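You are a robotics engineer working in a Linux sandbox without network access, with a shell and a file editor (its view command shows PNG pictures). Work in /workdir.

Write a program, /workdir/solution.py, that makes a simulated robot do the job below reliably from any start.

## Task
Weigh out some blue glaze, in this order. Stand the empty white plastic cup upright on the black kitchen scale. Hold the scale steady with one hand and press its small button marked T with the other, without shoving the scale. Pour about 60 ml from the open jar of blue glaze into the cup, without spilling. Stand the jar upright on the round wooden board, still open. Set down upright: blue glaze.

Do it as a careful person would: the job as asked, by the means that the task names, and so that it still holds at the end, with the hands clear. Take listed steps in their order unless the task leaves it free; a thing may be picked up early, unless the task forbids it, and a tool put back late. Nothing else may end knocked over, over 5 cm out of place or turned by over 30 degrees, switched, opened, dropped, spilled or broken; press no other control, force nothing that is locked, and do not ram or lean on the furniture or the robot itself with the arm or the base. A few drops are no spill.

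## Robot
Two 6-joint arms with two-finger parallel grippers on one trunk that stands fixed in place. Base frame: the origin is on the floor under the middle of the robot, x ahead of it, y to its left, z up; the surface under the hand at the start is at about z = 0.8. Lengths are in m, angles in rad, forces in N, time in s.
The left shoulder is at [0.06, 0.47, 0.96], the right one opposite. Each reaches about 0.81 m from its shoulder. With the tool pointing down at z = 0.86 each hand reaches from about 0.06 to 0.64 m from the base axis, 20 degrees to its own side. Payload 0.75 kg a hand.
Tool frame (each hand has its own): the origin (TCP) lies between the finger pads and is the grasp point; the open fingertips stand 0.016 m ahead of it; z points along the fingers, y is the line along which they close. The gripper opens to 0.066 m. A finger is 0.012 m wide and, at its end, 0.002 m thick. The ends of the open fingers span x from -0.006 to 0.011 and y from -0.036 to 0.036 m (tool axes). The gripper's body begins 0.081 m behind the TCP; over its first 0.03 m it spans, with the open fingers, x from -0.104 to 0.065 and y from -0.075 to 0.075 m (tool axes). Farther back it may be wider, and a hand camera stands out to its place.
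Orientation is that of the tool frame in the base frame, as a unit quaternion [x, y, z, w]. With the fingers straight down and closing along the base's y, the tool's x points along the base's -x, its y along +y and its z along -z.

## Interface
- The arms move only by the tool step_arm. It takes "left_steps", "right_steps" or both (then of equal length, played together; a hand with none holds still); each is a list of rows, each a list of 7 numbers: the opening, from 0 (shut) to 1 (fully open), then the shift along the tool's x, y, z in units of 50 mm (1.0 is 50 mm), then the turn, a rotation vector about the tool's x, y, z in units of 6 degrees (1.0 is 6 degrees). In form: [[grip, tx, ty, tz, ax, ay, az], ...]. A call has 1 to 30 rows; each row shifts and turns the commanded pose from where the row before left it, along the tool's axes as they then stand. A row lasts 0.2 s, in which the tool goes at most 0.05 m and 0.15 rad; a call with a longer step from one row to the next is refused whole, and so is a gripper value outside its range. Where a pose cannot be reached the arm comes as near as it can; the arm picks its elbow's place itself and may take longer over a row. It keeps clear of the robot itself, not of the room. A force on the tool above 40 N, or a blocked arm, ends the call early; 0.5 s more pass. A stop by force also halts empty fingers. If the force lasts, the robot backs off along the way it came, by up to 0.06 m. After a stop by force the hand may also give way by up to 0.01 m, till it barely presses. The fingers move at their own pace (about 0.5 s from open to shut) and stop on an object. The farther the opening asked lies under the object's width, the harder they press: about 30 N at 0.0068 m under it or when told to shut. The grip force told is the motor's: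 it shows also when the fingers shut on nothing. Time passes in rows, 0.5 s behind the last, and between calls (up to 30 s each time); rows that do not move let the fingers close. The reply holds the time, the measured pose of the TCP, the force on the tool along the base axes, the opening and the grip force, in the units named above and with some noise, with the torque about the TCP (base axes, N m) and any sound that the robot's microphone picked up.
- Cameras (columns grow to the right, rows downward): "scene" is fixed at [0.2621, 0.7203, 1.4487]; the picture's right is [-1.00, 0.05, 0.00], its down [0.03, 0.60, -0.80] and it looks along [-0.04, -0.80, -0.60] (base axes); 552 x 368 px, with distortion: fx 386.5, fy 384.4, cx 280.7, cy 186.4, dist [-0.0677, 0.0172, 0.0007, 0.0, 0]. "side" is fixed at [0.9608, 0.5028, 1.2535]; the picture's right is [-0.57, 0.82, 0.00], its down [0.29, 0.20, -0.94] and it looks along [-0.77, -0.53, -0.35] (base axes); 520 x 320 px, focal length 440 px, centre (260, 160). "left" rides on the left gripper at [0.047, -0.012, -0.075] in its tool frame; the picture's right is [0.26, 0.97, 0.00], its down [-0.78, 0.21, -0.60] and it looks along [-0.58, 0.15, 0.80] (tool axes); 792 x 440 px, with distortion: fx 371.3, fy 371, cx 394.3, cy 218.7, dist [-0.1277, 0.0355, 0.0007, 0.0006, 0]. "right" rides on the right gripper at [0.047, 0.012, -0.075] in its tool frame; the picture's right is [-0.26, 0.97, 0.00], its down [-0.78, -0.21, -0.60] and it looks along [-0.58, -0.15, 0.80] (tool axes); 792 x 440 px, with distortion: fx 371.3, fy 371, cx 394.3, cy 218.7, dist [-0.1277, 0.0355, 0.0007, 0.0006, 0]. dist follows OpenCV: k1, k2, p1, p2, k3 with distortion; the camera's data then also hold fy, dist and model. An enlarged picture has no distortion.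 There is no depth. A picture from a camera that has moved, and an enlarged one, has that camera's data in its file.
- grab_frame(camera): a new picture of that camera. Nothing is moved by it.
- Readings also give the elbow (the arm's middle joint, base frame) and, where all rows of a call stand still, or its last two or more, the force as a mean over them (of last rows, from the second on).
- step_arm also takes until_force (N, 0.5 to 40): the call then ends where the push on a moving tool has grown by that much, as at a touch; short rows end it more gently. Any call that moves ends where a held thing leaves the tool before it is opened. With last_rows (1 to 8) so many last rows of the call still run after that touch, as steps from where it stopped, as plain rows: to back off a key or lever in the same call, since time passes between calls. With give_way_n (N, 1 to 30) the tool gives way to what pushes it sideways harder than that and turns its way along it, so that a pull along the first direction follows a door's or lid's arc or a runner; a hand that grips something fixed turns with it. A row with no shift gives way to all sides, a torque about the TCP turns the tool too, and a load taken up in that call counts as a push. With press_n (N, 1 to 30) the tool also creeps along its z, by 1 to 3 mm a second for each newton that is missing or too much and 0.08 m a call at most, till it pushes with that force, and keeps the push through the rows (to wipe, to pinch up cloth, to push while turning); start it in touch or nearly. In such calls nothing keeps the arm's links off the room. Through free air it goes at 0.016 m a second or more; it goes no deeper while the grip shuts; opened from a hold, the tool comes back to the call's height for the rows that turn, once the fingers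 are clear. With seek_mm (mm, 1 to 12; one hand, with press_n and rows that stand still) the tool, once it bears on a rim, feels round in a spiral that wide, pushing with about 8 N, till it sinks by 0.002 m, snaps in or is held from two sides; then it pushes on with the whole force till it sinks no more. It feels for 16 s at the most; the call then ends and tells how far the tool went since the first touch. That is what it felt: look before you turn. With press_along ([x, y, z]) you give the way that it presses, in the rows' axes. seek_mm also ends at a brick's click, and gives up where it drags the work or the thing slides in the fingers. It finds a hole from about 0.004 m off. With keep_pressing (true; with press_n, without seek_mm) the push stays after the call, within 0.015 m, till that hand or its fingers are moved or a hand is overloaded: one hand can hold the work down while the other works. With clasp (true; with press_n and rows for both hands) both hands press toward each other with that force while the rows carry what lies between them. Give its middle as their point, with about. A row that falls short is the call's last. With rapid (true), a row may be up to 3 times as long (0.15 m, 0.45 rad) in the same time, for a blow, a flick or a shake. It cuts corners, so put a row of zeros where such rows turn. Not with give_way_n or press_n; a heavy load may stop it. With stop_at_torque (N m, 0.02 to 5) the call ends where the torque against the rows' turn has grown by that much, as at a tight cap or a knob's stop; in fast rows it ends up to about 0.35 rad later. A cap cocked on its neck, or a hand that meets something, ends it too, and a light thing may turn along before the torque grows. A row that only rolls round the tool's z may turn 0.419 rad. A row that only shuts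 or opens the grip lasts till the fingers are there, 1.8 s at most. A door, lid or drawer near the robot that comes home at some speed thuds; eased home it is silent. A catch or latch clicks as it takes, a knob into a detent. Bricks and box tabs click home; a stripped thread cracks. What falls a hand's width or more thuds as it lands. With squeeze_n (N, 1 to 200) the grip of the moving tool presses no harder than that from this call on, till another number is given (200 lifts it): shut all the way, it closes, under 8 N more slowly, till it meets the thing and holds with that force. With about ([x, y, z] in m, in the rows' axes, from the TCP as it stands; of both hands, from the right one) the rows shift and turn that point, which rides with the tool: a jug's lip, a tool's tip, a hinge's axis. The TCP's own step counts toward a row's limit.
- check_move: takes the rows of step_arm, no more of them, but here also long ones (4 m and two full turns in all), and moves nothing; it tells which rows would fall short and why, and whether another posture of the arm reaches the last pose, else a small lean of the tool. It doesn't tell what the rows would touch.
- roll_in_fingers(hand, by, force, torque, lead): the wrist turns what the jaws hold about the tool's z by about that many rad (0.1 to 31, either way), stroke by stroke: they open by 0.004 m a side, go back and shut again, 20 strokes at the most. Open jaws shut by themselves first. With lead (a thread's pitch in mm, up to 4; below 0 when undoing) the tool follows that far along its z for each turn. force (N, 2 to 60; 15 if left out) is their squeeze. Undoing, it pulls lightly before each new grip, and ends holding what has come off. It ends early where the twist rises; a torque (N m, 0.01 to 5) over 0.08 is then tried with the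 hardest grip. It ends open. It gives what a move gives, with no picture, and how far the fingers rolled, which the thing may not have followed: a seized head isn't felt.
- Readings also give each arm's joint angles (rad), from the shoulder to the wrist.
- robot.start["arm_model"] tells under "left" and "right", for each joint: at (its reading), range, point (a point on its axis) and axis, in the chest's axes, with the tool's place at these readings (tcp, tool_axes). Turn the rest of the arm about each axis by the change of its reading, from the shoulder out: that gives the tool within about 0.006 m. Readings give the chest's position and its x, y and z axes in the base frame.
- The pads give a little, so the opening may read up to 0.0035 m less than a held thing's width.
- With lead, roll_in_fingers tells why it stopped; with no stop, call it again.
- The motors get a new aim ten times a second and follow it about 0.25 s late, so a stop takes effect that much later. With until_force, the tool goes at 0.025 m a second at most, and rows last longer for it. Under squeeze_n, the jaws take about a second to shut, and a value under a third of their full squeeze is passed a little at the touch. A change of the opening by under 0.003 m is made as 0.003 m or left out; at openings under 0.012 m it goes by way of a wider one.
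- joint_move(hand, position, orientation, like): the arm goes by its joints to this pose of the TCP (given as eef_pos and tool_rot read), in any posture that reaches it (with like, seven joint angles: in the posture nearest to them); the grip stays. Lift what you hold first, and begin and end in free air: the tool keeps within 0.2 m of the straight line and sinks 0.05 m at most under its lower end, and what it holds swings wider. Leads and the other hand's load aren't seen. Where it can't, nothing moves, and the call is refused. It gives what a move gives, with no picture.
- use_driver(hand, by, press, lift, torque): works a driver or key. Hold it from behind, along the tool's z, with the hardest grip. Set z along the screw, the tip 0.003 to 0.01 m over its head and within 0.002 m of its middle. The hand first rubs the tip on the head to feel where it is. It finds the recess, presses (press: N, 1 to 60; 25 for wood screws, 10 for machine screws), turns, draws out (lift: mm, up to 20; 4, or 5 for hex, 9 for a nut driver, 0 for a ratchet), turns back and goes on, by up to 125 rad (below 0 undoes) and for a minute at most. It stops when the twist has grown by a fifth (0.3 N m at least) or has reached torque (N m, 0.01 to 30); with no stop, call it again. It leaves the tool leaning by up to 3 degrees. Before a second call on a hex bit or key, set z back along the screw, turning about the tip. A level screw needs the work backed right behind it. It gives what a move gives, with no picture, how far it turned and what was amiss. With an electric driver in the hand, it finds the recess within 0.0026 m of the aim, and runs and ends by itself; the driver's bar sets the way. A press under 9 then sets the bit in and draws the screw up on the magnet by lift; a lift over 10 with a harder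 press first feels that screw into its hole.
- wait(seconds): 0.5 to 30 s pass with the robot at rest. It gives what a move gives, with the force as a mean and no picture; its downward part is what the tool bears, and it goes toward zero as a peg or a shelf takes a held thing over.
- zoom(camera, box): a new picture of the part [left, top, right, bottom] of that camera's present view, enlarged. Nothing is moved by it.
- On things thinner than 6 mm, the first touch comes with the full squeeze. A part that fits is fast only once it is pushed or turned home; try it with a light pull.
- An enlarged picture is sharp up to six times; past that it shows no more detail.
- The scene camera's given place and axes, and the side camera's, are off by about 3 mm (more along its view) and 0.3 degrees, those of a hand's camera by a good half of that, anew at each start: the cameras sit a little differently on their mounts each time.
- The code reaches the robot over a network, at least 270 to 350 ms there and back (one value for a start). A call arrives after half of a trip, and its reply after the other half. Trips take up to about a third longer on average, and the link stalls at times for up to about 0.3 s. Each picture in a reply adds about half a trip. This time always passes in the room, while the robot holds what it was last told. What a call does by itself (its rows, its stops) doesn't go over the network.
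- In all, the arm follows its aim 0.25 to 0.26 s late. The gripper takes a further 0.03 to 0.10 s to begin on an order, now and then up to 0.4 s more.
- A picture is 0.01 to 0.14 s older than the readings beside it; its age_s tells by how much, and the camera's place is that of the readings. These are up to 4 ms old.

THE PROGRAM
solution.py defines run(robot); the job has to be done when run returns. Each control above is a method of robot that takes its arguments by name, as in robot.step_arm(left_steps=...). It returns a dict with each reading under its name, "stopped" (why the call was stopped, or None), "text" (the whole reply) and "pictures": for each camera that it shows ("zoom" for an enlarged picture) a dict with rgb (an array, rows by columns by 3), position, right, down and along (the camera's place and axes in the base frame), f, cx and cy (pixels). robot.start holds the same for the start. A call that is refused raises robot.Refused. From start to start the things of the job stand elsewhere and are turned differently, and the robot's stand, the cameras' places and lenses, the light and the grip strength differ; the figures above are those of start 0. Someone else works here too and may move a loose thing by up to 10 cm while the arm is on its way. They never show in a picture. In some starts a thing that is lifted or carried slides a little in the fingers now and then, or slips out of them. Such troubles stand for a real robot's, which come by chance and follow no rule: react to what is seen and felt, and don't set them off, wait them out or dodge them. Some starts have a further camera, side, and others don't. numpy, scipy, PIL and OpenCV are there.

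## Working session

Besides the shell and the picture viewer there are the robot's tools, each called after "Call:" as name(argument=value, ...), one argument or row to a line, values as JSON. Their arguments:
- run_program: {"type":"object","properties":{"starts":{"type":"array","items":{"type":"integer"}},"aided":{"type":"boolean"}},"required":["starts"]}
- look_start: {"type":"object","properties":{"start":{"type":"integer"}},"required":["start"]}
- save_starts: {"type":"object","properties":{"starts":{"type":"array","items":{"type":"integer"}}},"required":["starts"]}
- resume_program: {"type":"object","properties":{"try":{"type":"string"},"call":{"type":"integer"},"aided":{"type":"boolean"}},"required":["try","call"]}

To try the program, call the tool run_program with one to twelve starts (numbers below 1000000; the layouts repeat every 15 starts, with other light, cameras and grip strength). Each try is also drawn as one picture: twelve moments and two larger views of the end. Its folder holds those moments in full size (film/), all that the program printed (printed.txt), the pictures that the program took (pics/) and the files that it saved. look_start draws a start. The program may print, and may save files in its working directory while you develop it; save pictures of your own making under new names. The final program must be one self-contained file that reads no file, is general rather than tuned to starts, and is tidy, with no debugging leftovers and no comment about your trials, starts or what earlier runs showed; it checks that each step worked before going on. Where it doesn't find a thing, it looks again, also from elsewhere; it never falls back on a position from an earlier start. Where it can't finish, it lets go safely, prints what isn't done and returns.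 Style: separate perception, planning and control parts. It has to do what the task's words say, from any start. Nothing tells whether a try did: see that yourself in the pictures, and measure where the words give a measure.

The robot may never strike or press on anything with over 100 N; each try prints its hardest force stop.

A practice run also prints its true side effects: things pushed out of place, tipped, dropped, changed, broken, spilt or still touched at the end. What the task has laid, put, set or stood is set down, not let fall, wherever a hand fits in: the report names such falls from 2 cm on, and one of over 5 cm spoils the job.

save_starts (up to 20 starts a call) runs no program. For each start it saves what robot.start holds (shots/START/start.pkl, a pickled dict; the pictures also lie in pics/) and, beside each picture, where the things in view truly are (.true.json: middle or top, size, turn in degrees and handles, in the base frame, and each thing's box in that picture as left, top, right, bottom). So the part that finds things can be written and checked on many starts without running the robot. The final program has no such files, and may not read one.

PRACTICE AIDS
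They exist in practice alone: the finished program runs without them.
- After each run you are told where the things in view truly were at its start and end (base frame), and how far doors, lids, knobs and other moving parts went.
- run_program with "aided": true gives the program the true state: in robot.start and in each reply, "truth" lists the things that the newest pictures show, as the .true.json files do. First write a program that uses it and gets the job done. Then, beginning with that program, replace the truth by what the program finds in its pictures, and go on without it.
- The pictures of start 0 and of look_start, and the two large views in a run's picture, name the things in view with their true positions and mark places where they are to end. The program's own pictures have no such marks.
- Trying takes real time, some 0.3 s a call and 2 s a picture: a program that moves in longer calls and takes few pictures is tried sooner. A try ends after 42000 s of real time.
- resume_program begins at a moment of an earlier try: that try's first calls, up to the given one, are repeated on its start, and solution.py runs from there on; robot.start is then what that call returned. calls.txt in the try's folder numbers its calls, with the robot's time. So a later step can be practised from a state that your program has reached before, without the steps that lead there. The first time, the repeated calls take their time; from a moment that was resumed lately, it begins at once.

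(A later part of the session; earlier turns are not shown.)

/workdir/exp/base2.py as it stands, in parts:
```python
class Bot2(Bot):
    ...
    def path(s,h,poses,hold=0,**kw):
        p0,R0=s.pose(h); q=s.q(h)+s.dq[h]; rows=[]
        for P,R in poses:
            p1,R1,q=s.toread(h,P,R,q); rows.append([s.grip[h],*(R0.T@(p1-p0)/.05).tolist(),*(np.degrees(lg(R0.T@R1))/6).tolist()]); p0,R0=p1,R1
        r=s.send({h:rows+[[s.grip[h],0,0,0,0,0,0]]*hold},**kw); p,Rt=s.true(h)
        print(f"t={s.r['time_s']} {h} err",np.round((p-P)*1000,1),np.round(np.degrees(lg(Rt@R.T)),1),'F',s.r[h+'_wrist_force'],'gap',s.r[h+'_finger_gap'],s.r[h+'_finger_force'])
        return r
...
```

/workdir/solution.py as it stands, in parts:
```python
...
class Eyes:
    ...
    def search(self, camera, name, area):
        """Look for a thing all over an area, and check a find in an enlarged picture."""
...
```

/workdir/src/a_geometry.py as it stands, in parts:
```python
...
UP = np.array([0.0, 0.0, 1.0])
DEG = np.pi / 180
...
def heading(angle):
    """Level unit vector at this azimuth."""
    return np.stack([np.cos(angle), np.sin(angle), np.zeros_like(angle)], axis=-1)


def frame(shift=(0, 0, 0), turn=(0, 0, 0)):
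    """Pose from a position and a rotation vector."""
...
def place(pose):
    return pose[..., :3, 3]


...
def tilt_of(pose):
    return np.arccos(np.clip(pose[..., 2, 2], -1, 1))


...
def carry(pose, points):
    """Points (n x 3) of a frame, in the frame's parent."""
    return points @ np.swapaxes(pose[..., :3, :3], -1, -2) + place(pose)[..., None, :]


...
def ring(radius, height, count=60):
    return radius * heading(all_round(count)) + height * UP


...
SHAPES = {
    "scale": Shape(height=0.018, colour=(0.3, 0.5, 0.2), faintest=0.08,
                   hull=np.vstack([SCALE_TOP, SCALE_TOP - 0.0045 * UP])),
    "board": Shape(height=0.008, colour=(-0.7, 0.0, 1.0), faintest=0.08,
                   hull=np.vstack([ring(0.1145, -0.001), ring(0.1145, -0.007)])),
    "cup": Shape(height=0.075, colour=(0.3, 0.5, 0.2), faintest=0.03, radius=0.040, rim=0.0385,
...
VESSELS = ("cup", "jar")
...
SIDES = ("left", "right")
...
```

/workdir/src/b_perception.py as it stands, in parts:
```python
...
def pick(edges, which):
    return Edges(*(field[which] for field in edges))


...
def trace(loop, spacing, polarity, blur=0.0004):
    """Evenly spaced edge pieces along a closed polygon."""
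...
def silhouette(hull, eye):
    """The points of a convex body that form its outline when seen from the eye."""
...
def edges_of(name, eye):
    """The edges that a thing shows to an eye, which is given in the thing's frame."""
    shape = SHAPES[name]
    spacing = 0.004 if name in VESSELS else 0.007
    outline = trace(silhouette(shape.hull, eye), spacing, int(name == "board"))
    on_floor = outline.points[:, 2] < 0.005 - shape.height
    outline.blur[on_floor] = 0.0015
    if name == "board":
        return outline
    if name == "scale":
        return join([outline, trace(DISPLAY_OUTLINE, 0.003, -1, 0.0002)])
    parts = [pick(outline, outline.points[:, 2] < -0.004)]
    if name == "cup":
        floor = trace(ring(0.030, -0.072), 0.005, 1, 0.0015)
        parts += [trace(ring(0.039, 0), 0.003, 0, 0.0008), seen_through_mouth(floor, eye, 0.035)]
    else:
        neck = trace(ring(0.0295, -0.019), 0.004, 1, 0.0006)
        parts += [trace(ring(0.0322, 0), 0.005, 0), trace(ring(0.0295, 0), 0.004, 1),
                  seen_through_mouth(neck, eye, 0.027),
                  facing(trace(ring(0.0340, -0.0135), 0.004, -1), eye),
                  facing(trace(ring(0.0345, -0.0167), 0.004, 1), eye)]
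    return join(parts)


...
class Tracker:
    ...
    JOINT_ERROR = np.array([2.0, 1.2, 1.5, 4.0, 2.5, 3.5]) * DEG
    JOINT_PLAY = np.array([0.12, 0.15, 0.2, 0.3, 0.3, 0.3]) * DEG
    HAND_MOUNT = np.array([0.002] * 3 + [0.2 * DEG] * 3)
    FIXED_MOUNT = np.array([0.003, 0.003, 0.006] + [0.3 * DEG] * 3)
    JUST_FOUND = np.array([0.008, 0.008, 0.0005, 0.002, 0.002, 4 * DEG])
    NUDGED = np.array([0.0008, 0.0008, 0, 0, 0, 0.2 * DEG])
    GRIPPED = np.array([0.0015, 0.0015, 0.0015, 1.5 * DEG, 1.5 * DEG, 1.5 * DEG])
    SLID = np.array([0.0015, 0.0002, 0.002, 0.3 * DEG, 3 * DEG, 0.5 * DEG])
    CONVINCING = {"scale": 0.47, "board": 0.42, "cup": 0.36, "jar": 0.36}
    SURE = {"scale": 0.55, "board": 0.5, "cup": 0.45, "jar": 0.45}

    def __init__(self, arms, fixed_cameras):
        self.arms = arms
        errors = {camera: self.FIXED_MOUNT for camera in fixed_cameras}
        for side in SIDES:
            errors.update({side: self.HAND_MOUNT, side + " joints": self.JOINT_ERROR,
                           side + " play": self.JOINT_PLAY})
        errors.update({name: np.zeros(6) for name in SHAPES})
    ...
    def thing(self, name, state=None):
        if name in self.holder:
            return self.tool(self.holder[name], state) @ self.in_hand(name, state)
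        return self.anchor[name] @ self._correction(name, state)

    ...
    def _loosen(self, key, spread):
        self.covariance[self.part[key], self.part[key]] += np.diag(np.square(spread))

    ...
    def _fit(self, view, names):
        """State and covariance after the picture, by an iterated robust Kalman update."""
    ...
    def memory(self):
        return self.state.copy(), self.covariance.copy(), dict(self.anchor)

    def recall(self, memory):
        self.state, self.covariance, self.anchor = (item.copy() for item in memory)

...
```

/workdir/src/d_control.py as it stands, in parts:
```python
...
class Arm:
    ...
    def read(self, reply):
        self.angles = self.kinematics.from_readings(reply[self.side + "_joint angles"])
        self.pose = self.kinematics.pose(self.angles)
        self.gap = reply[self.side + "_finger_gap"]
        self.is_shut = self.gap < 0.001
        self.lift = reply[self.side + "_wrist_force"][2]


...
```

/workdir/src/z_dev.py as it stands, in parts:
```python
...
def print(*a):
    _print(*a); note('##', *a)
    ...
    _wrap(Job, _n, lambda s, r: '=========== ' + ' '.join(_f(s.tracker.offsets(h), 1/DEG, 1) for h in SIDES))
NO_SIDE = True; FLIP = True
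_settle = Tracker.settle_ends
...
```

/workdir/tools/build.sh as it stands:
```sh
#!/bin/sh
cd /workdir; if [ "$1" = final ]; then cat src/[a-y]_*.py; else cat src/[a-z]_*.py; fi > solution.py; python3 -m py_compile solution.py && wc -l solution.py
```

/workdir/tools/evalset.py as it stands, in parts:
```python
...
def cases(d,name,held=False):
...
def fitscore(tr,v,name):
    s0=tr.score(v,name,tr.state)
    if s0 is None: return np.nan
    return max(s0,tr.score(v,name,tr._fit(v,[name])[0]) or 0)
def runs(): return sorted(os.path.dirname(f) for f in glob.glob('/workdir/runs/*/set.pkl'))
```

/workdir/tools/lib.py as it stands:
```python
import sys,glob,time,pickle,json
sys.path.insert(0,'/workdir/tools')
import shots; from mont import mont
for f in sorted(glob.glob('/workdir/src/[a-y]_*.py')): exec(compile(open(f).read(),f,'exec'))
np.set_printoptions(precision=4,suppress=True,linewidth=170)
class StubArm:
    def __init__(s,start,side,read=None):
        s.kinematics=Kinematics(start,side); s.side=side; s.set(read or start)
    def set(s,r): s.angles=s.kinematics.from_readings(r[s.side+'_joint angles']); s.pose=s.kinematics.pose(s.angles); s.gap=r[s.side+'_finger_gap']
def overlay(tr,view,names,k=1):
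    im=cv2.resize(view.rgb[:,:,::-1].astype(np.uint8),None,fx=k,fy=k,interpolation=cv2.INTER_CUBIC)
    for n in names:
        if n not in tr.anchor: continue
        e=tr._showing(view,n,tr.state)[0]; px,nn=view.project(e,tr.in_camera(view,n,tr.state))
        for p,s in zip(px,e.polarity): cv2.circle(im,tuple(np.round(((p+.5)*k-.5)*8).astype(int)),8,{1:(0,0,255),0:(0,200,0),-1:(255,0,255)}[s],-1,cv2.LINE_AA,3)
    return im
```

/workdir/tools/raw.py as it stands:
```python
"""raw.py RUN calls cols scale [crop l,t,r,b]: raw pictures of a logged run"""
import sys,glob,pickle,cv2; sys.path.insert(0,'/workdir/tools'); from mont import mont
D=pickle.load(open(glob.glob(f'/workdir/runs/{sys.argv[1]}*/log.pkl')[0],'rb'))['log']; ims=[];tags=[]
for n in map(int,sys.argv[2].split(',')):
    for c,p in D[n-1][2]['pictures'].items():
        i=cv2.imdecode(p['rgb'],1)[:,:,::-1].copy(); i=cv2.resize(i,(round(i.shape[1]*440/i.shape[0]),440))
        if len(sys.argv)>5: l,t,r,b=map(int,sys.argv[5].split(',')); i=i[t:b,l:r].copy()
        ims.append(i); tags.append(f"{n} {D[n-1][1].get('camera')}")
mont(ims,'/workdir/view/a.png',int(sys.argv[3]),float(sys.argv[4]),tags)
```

```bash
cd /workdir && cat > /tmp/t23.py <<'E'
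exec(open('/workdir/tools/evalset.py').read())
B0=SHAPES['board']; E0=edges_of
def variant(k):
    global edges_of
    col,faint,near,far=k
    SHAPES['board']=B0._replace(colour=col,faintest=faint)
    def e(name,eye):
        E=E0(name,eye)
        if name=='board': low=E.points[:,2]<-.003; E.polarity[low]=near; E.polarity[~low]=far
        return E
    edges_of=e
V=[((-.7,0,1),.08,1,1),((-.7,0,1),.05,0,0),((-.7,0,1),.05,0,1),((-.4,0,1),.06,0,0),((0,0,1),.08,0,0),((0,0,1),.08,0,1),((-1,0,1),.04,1,1),((-1,0,1),.03,1,1)]
def one(d):
    out=[]; rng=np.random.default_rng(0)
    for tr,v,r in cases(d,'board'):
        if v.camera in SIDES and rng.random()<.6: continue
        m=tr.memory(); a=rng.integers(8)*np.pi/4; sh=frame(heading(a)*rng.uniform(.05,.1)); row=[]; c=np.array(r['truth']['wooden bat']['centre'][:2])
        for k in V:
            variant(k); v._slopes={}; tr.recall(m); g=fitscore(tr,v,'board'); tr.anchor['board']=tr.anchor['board']@sh; f=fitscore(tr,v,'board')
            tr.recall(m); tr._loosen('board',[.005,.005,0,0,0,0]); e=np.linalg.norm(place(tr.thing('board',tr._fit(v,['board'])[0]))[:2]-c)
            row.append((g,f,e*1e3 if g==g else np.nan))
        out.append((d[-11:],r['n'],r['camera'],row))
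    return out
R=sum(Pool(2).map(one,runs()),[]); pickle.dump(R,open('/tmp/t23.pkl','wb'))
for cams in(('scene',),SIDES):
    A=np.array([r[3] for r in R if r[2] in cams and r[1]>30]); print(cams,len(A))
    for i,k in enumerate(V): print('  ',k,'true',np.nanpercentile(A[:,i,0],[0,5,15,50]).round(2),'false',np.nanpercentile(A[:,i,1],[50,90,98,100]).round(2),'err',np.nanpercentile(A[:,i,2],[50,90]).round(1))
E
time python3 /tmp/t23.py 2>&1 | grep -v Warn
cat > /tmp/t24.py <<'E'
exec(open('/workdir/tools/evalset.py').read())
J0=SHAPES['jar']; E0=edges_of
def variant(k):
    global edges_of
    foot,cut=k
    SHAPES['jar']=J0._replace(hull=np.vstack([J0.hull,ring(foot,-.083)]) if foot else J0.hull)
    def e(name,eye):
        E=E0(name,eye)
        if name=='jar' and cut: E=pick(E,~((E.polarity==0)&(E.points[:,2]<-.002)&(E.points[:,2]>-.023)))
        return E
    edges_of=e
V=[(0,0),(0,1),(.033,1),(.0345,1),(.036,1)]
def one(d):
    out=[]; rng=np.random.default_rng(0)
    for held in (0,1):
      for tr,v,r in cases(d,'jar',held):
        if v.camera in SIDES and not held and rng.random()<.6: continue
        m=tr.memory(); row=[]; t=r['truth']['blue glaze jar']
        for k in V:
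            variant(k); tr.recall(m); g=fitscore(tr,v,'jar'); P=tr.thing('jar',tr._fit(v,['jar'])[0]); e=carry(P,-UP[None]*.0415)[0]-t['centre']
            row.append((g,np.linalg.norm(e)*1e3,e[2]*1e3,abs(tilt_of(P)/DEG-t['tilt'])))
        out.append((held,r['n'],r['camera'],row))
    return out
R=sum(Pool(2).map(one,runs()),[])
for held in (0,1):
  for cams in(('scene','side'),SIDES):
    A=np.array([r[3] for r in R if r[2] in cams and r[0]==held and r[1]>30]); print(held,cams,len(A))
    for i,k in enumerate(V): print('  ',k,'true',np.nanpercentile(A[:,i,0],[0,5,15,50]).round(2),'err',np.nanpercentile(A[:,i,1],[50,90]).round(1),'z',np.median(A[:,i,2]).round(1),'tilt',np.percentile(A[:,i,3],[50,90]).round(1))
E
time python3 /tmp/t24.py 2>&1 | grep -v Warn
```

```text
('scene',) 43
   ((-0.7, 0, 1), 0.08, 1, 1) true [0.09 0.26 0.41 0.73] false [0.   0.03 0.04 0.05] err [3.9 8.3]
   ((-0.7, 0, 1), 0.05, 0, 0) true [0.55 0.59 0.64 0.82] false [0.01 0.05 0.06 0.07] err [3.9 8.4]
   ((-0.7, 0, 1), 0.05, 0, 1) true [0.48 0.56 0.63 0.82] false [0.01 0.04 0.05 0.07] err [3.9 8.6]
   ((-0.4, 0, 1), 0.06, 0, 0) true [0.56 0.6  0.63 0.77] false [0.01 0.05 0.08 0.09] err [4.  8.2]
   ((0, 0, 1), 0.08, 0, 0) true [0.53 0.57 0.64 0.72] false [0.01 0.06 0.09 0.1 ] err [4.  8.3]
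   ((0, 0, 1), 0.08, 0, 1) true [0.38 0.45 0.55 0.7 ] false [0.01 0.05 0.07 0.07] err [4.1 8.1]
   ((-1, 0, 1), 0.04, 1, 1) true [0.33 0.4  0.66 0.85] false [0.01 0.03 0.04 0.04] err [3.7 8.6]
   ((-1, 0, 1), 0.03, 1, 1) true [0.3  0.41 0.68 0.87] false [0.01 0.04 0.05 0.05] err [3.7 8.2]
('left', 'right') 140
   ((-0.7, 0, 1), 0.08, 1, 1) true [0.01 0.41 0.6  0.72] false [0.   0.05 0.07 0.09] err [3.3 6.4]
   ((-0.7, 0, 1), 0.05, 0, 0) true [0.02 0.6  0.63 0.82] false [0.01 0.1  0.27 0.46] err [3.3 6.4]
   ((-0.7, 0, 1), 0.05, 0, 1) true [0.02 0.42 0.61 0.82] false [0.   0.07 0.18 0.34] err [3.3 6.4]
   ((-0.4, 0, 1), 0.06, 0, 0) true [0.02 0.6  0.66 0.8 ] false [0.02 0.12 0.3  0.46] err [3.3 6.3]
   ((0, 0, 1), 0.08, 0, 0) true [0.38 0.58 0.65 0.76] false [0.03 0.12 0.3  0.43] err [3.3 6.1]
   ((0, 0, 1), 0.08, 0, 1) true [0.02 0.3  0.59 0.75] false [0.   0.05 0.22 0.44] err [3.3 6.1]
   ((-1, 0, 1), 0.04, 1, 1) true [0.02 0.6  0.7  0.83] false [0.01 0.08 0.25 0.48] err [3.3 6.5]
   ((-1, 0, 1), 0.03, 1, 1) true [0.03 0.61 0.72 0.86] false [0.02 0.09 0.3  0.53] err [3.3 6.5]
0 ('scene', 'side') 39
   (0, 0) true [0.55 0.61 0.63 0.71] err [3.2 5.9] z 0.4 tilt [0.  0.1]
   (0, 1) true [0.55 0.61 0.62 0.71] err [3.2 5.9] z 0.4 tilt [0.  0.1]
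   (0.033, 1) true [0.55 0.61 0.62 0.72] err [3.2 5.9] z 0.4 tilt [0.  0.1]
   (0.0345, 1) true [0.56 0.61 0.62 0.72] err [3.2 5.9] z 0.4 tilt [0.  0.1]
   (0.036, 1) true [0.53 0.59 0.62 0.71] err [3.3 5.9] z 0.4 tilt [0.  0.1]
0 ('left', 'right') 128
   (0, 0) true [0.21 0.43 0.51 0.67] err [3.5 6.3] z 0.5 tilt [0.  0.1]
   (0, 1) true [0.   0.43 0.54 0.68] err [3.5 6.3] z 0.5 tilt [0.  0.1]
   (0.033, 1) true [0.   0.43 0.54 0.68] err [3.5 6.3] z 0.5 tilt [0.  0.1]
   (0.0345, 1) true [0.   0.41 0.52 0.69] err [3.5 6.3] z 0.5 tilt [0.  0.1]
   (0.036, 1) true [0.   0.39 0.53 0.68] err [3.5 6.3] z 0.5 tilt [0.  0.1]
1 ('scene', 'side') 70
   (0, 0) true [0.27 0.4  0.49 0.64] err [3.5 6.1] z 0.0 tilt [0.4 2. ]
   (0, 1) true [0.28 0.41 0.5  0.64] err [3.5 6. ] z 0.2 tilt [0.4 1.8]
   (0.033, 1) true [0.27 0.38 0.51 0.65] err [3.5 6.1] z 0.1 tilt [0.5 1.9]
   (0.0345, 1) true [0.26 0.39 0.51 0.65] err [3.6 6. ] z 0.1 tilt [0.4 1.8]
   (0.036, 1) true [0.3  0.43 0.5  0.64] err [3.6 6. ] z 0.2 tilt [0.4 1.9]
1 ('left', 'right') 113
   (0, 0) true [0.07 0.22 0.36 0.61] err [3.4 6.1] z 0.2 tilt [0.4 1.6]
   (0, 1) true [0.16 0.23 0.38 0.62] err [3.5 6.3] z 0.2 tilt [0.4 1.9]
   (0.033, 1) true [0.15 0.24 0.38 0.62] err [3.5 6.3] z 0.2 tilt [0.4 1.9]
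   (0.0345, 1) true [0.12 0.22 0.38 0.62] err [3.4 6.4] z 0.3 tilt [0.4 1.6]
   (0.036, 1) true [0.   0.22 0.34 0.61] err [3.4 6.3] z 0.5 tilt [0.4 1.9]
real	2m23.651s
user	4m28.835s
sys	0m4.185s

real	4m7.282s
user	7m20.421s
sys	0m14.369s
```

```bash
cd /workdir && sed -n '34,53p' runs/023_start29/out.txt | cut -c1-140; python3 tools/raw.py 023_start29 32,33,34 3 0.7 2>&1 | tail -1
```

```text
[25 t=83.3] move right (305 -80 1009) lean 43 err (0 -1 0) q (41 19 85 42 81 29)
[25 t=83.3] grip right 0.066 -> 0.066
[26 t=83.3] observe right scale 0.89(-2 1 -0)
[26 t=83.3] viewpoint 
[28 t=95.6] move right (286 -179 1039) lean 52 err (0 -2 -0) q (71 -19 129 -58 44 -57)
[28 t=95.6] grip right 0.066 -> 0.066
[29 t=95.6] observe right scale 0.91(-1 2 -0) cup! 0.04(-1 4 -0) jar 0.76(-2 0 1)
[29 t=95.6] viewpoint 
[30 t=101.9] move right (239 -56 1086) lean 18 err (-1 3 -4) q (75 22 58 -20 103 -19)
[30 t=101.9] grip right 0.066 -> 0.066
[31 t=101.9] observe right scale 0.89(-1 1 -0) cup 0.60(-1 4 -0)
[32 t=101.9] guesses scene board (322 -364 808) (618 484 808)
[33 t=101.9] observe sceneZ board! 0.17(-4 -6 0)
[34 t=101.9] observe sceneZ board! 0.08(292 832 -0)
[34 t=101.9] viewpoint 
[36 t=114.5] move right (371 -92 1128) lean 29 err (-0 -0 4) q (41 18 57 25 92 94)
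[36 t=114.5] grip right 0.066 -> 0.066
[37 t=114.5] guesses right board (322 -356 808)
[38 t=114.5] observe rightZ board 0.87(-1 1 0)
[38 t=114.5] survey =========== (-1.0 -0.2 0.1 2.0 -0.4 -2.0) (-0.5 0.2 -0.4 1.6 0.7 -2.7) cpu 23.2
```

```bash
cd /workdir && python3 - <<'E'
import sys; sys.path.insert(0,'tools'); from ed import sub
sub('a_geometry.py',('colour=(-0.7, 0.0, 1.0), faintest=0.08','colour=(-0.7, 0.0, 1.0), faintest=0.05'))
sub('b_perception.py',('''    spacing = 0.004 if name in VESSELS else 0.007
    outline = trace(silhouette(shape.hull, eye), spacing, int(name == "board"))
''','''    outline = trace(silhouette(shape.hull, eye), 0.004 if name in VESSELS else 0.007, 0)
'''),('"board": 0.42,','"board": 0.47,'),('"board": 0.5,','"board": 0.55,'))
sub('z_dev.py',('NO_SIDE = True; FLIP = True','NO_SIDE = False; FLIP = False'))
E
tools/build.sh; time python3 tools/tdet.py scene board; sed -n '/^class Tracker/,/^    def __init__/p' src/b_perception.py | tail -5
```

```text
1740 solution.py
board true [0.38 0.66 0.78 0.86 0.93] err [0.0052 0.017 ] false [0.26 0.32 0.61]
   weak [(0, 0.38, 0.31, 0.0)]
    SLID = np.array([0.0015, 0.0002, 0.002, 0.3 * DEG, 3 * DEG, 0.5 * DEG])
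    CONVINCING = {"scale": 0.47, "board": 0.47, "cup": 0.36, "jar": 0.36}
    SURE = {"scale": 0.55, "board": 0.55, "cup": 0.45, "jar": 0.45}

    def __init__(self, arms, fixed_cameras):
real	0m18.658s
user	0m32.919s
sys	0m1.816s
```

```bash
cd /workdir && tools/build.sh final && grep -n "truth\|open(\|pickle" solution.py; python3 - <<'E'
import re,glob
for d in sorted(glob.glob('/workdir/runs/02[23]*')):
    L=open(d+'/out.txt').read().split('\n'); i=[k for k,l in enumerate(L) if 'click' in l][0]
    print(d[-7:],[re.search(r'other (\S+)',l)[1] for l in L[i-5:i+3] if 'other' in l][-4:],end='; ')
E
```

```text
1655 solution.py
start11 ['15.8', '15.0', '15.1', '14.9']; start12 ['15.2', '14.2', '14.5', '13.6']; start13 ['14.1', '14.5', '14.0', '14.9']; start14 ['16.0', '16.9', '17.1', '16.5']; start17 ['14.4', '15.3', '14.5', '14.0']; start21 ['15.2', '14.3', '14.7', '14.3']; start23 ['12.1', '12.8', '12.4', '12.1']; start24 ['14.9', '16.6', '14.9', '15.2']; start29 ['15.7', '15.2', '15.2', '15.3']; start31 ['12.7', '13.2', '12.2', '12.6']; start34 ['15.0', '15.3', '13.8', '13.7']; start36 ['16.3', '15.1', '15.5', '15.9']; 
```

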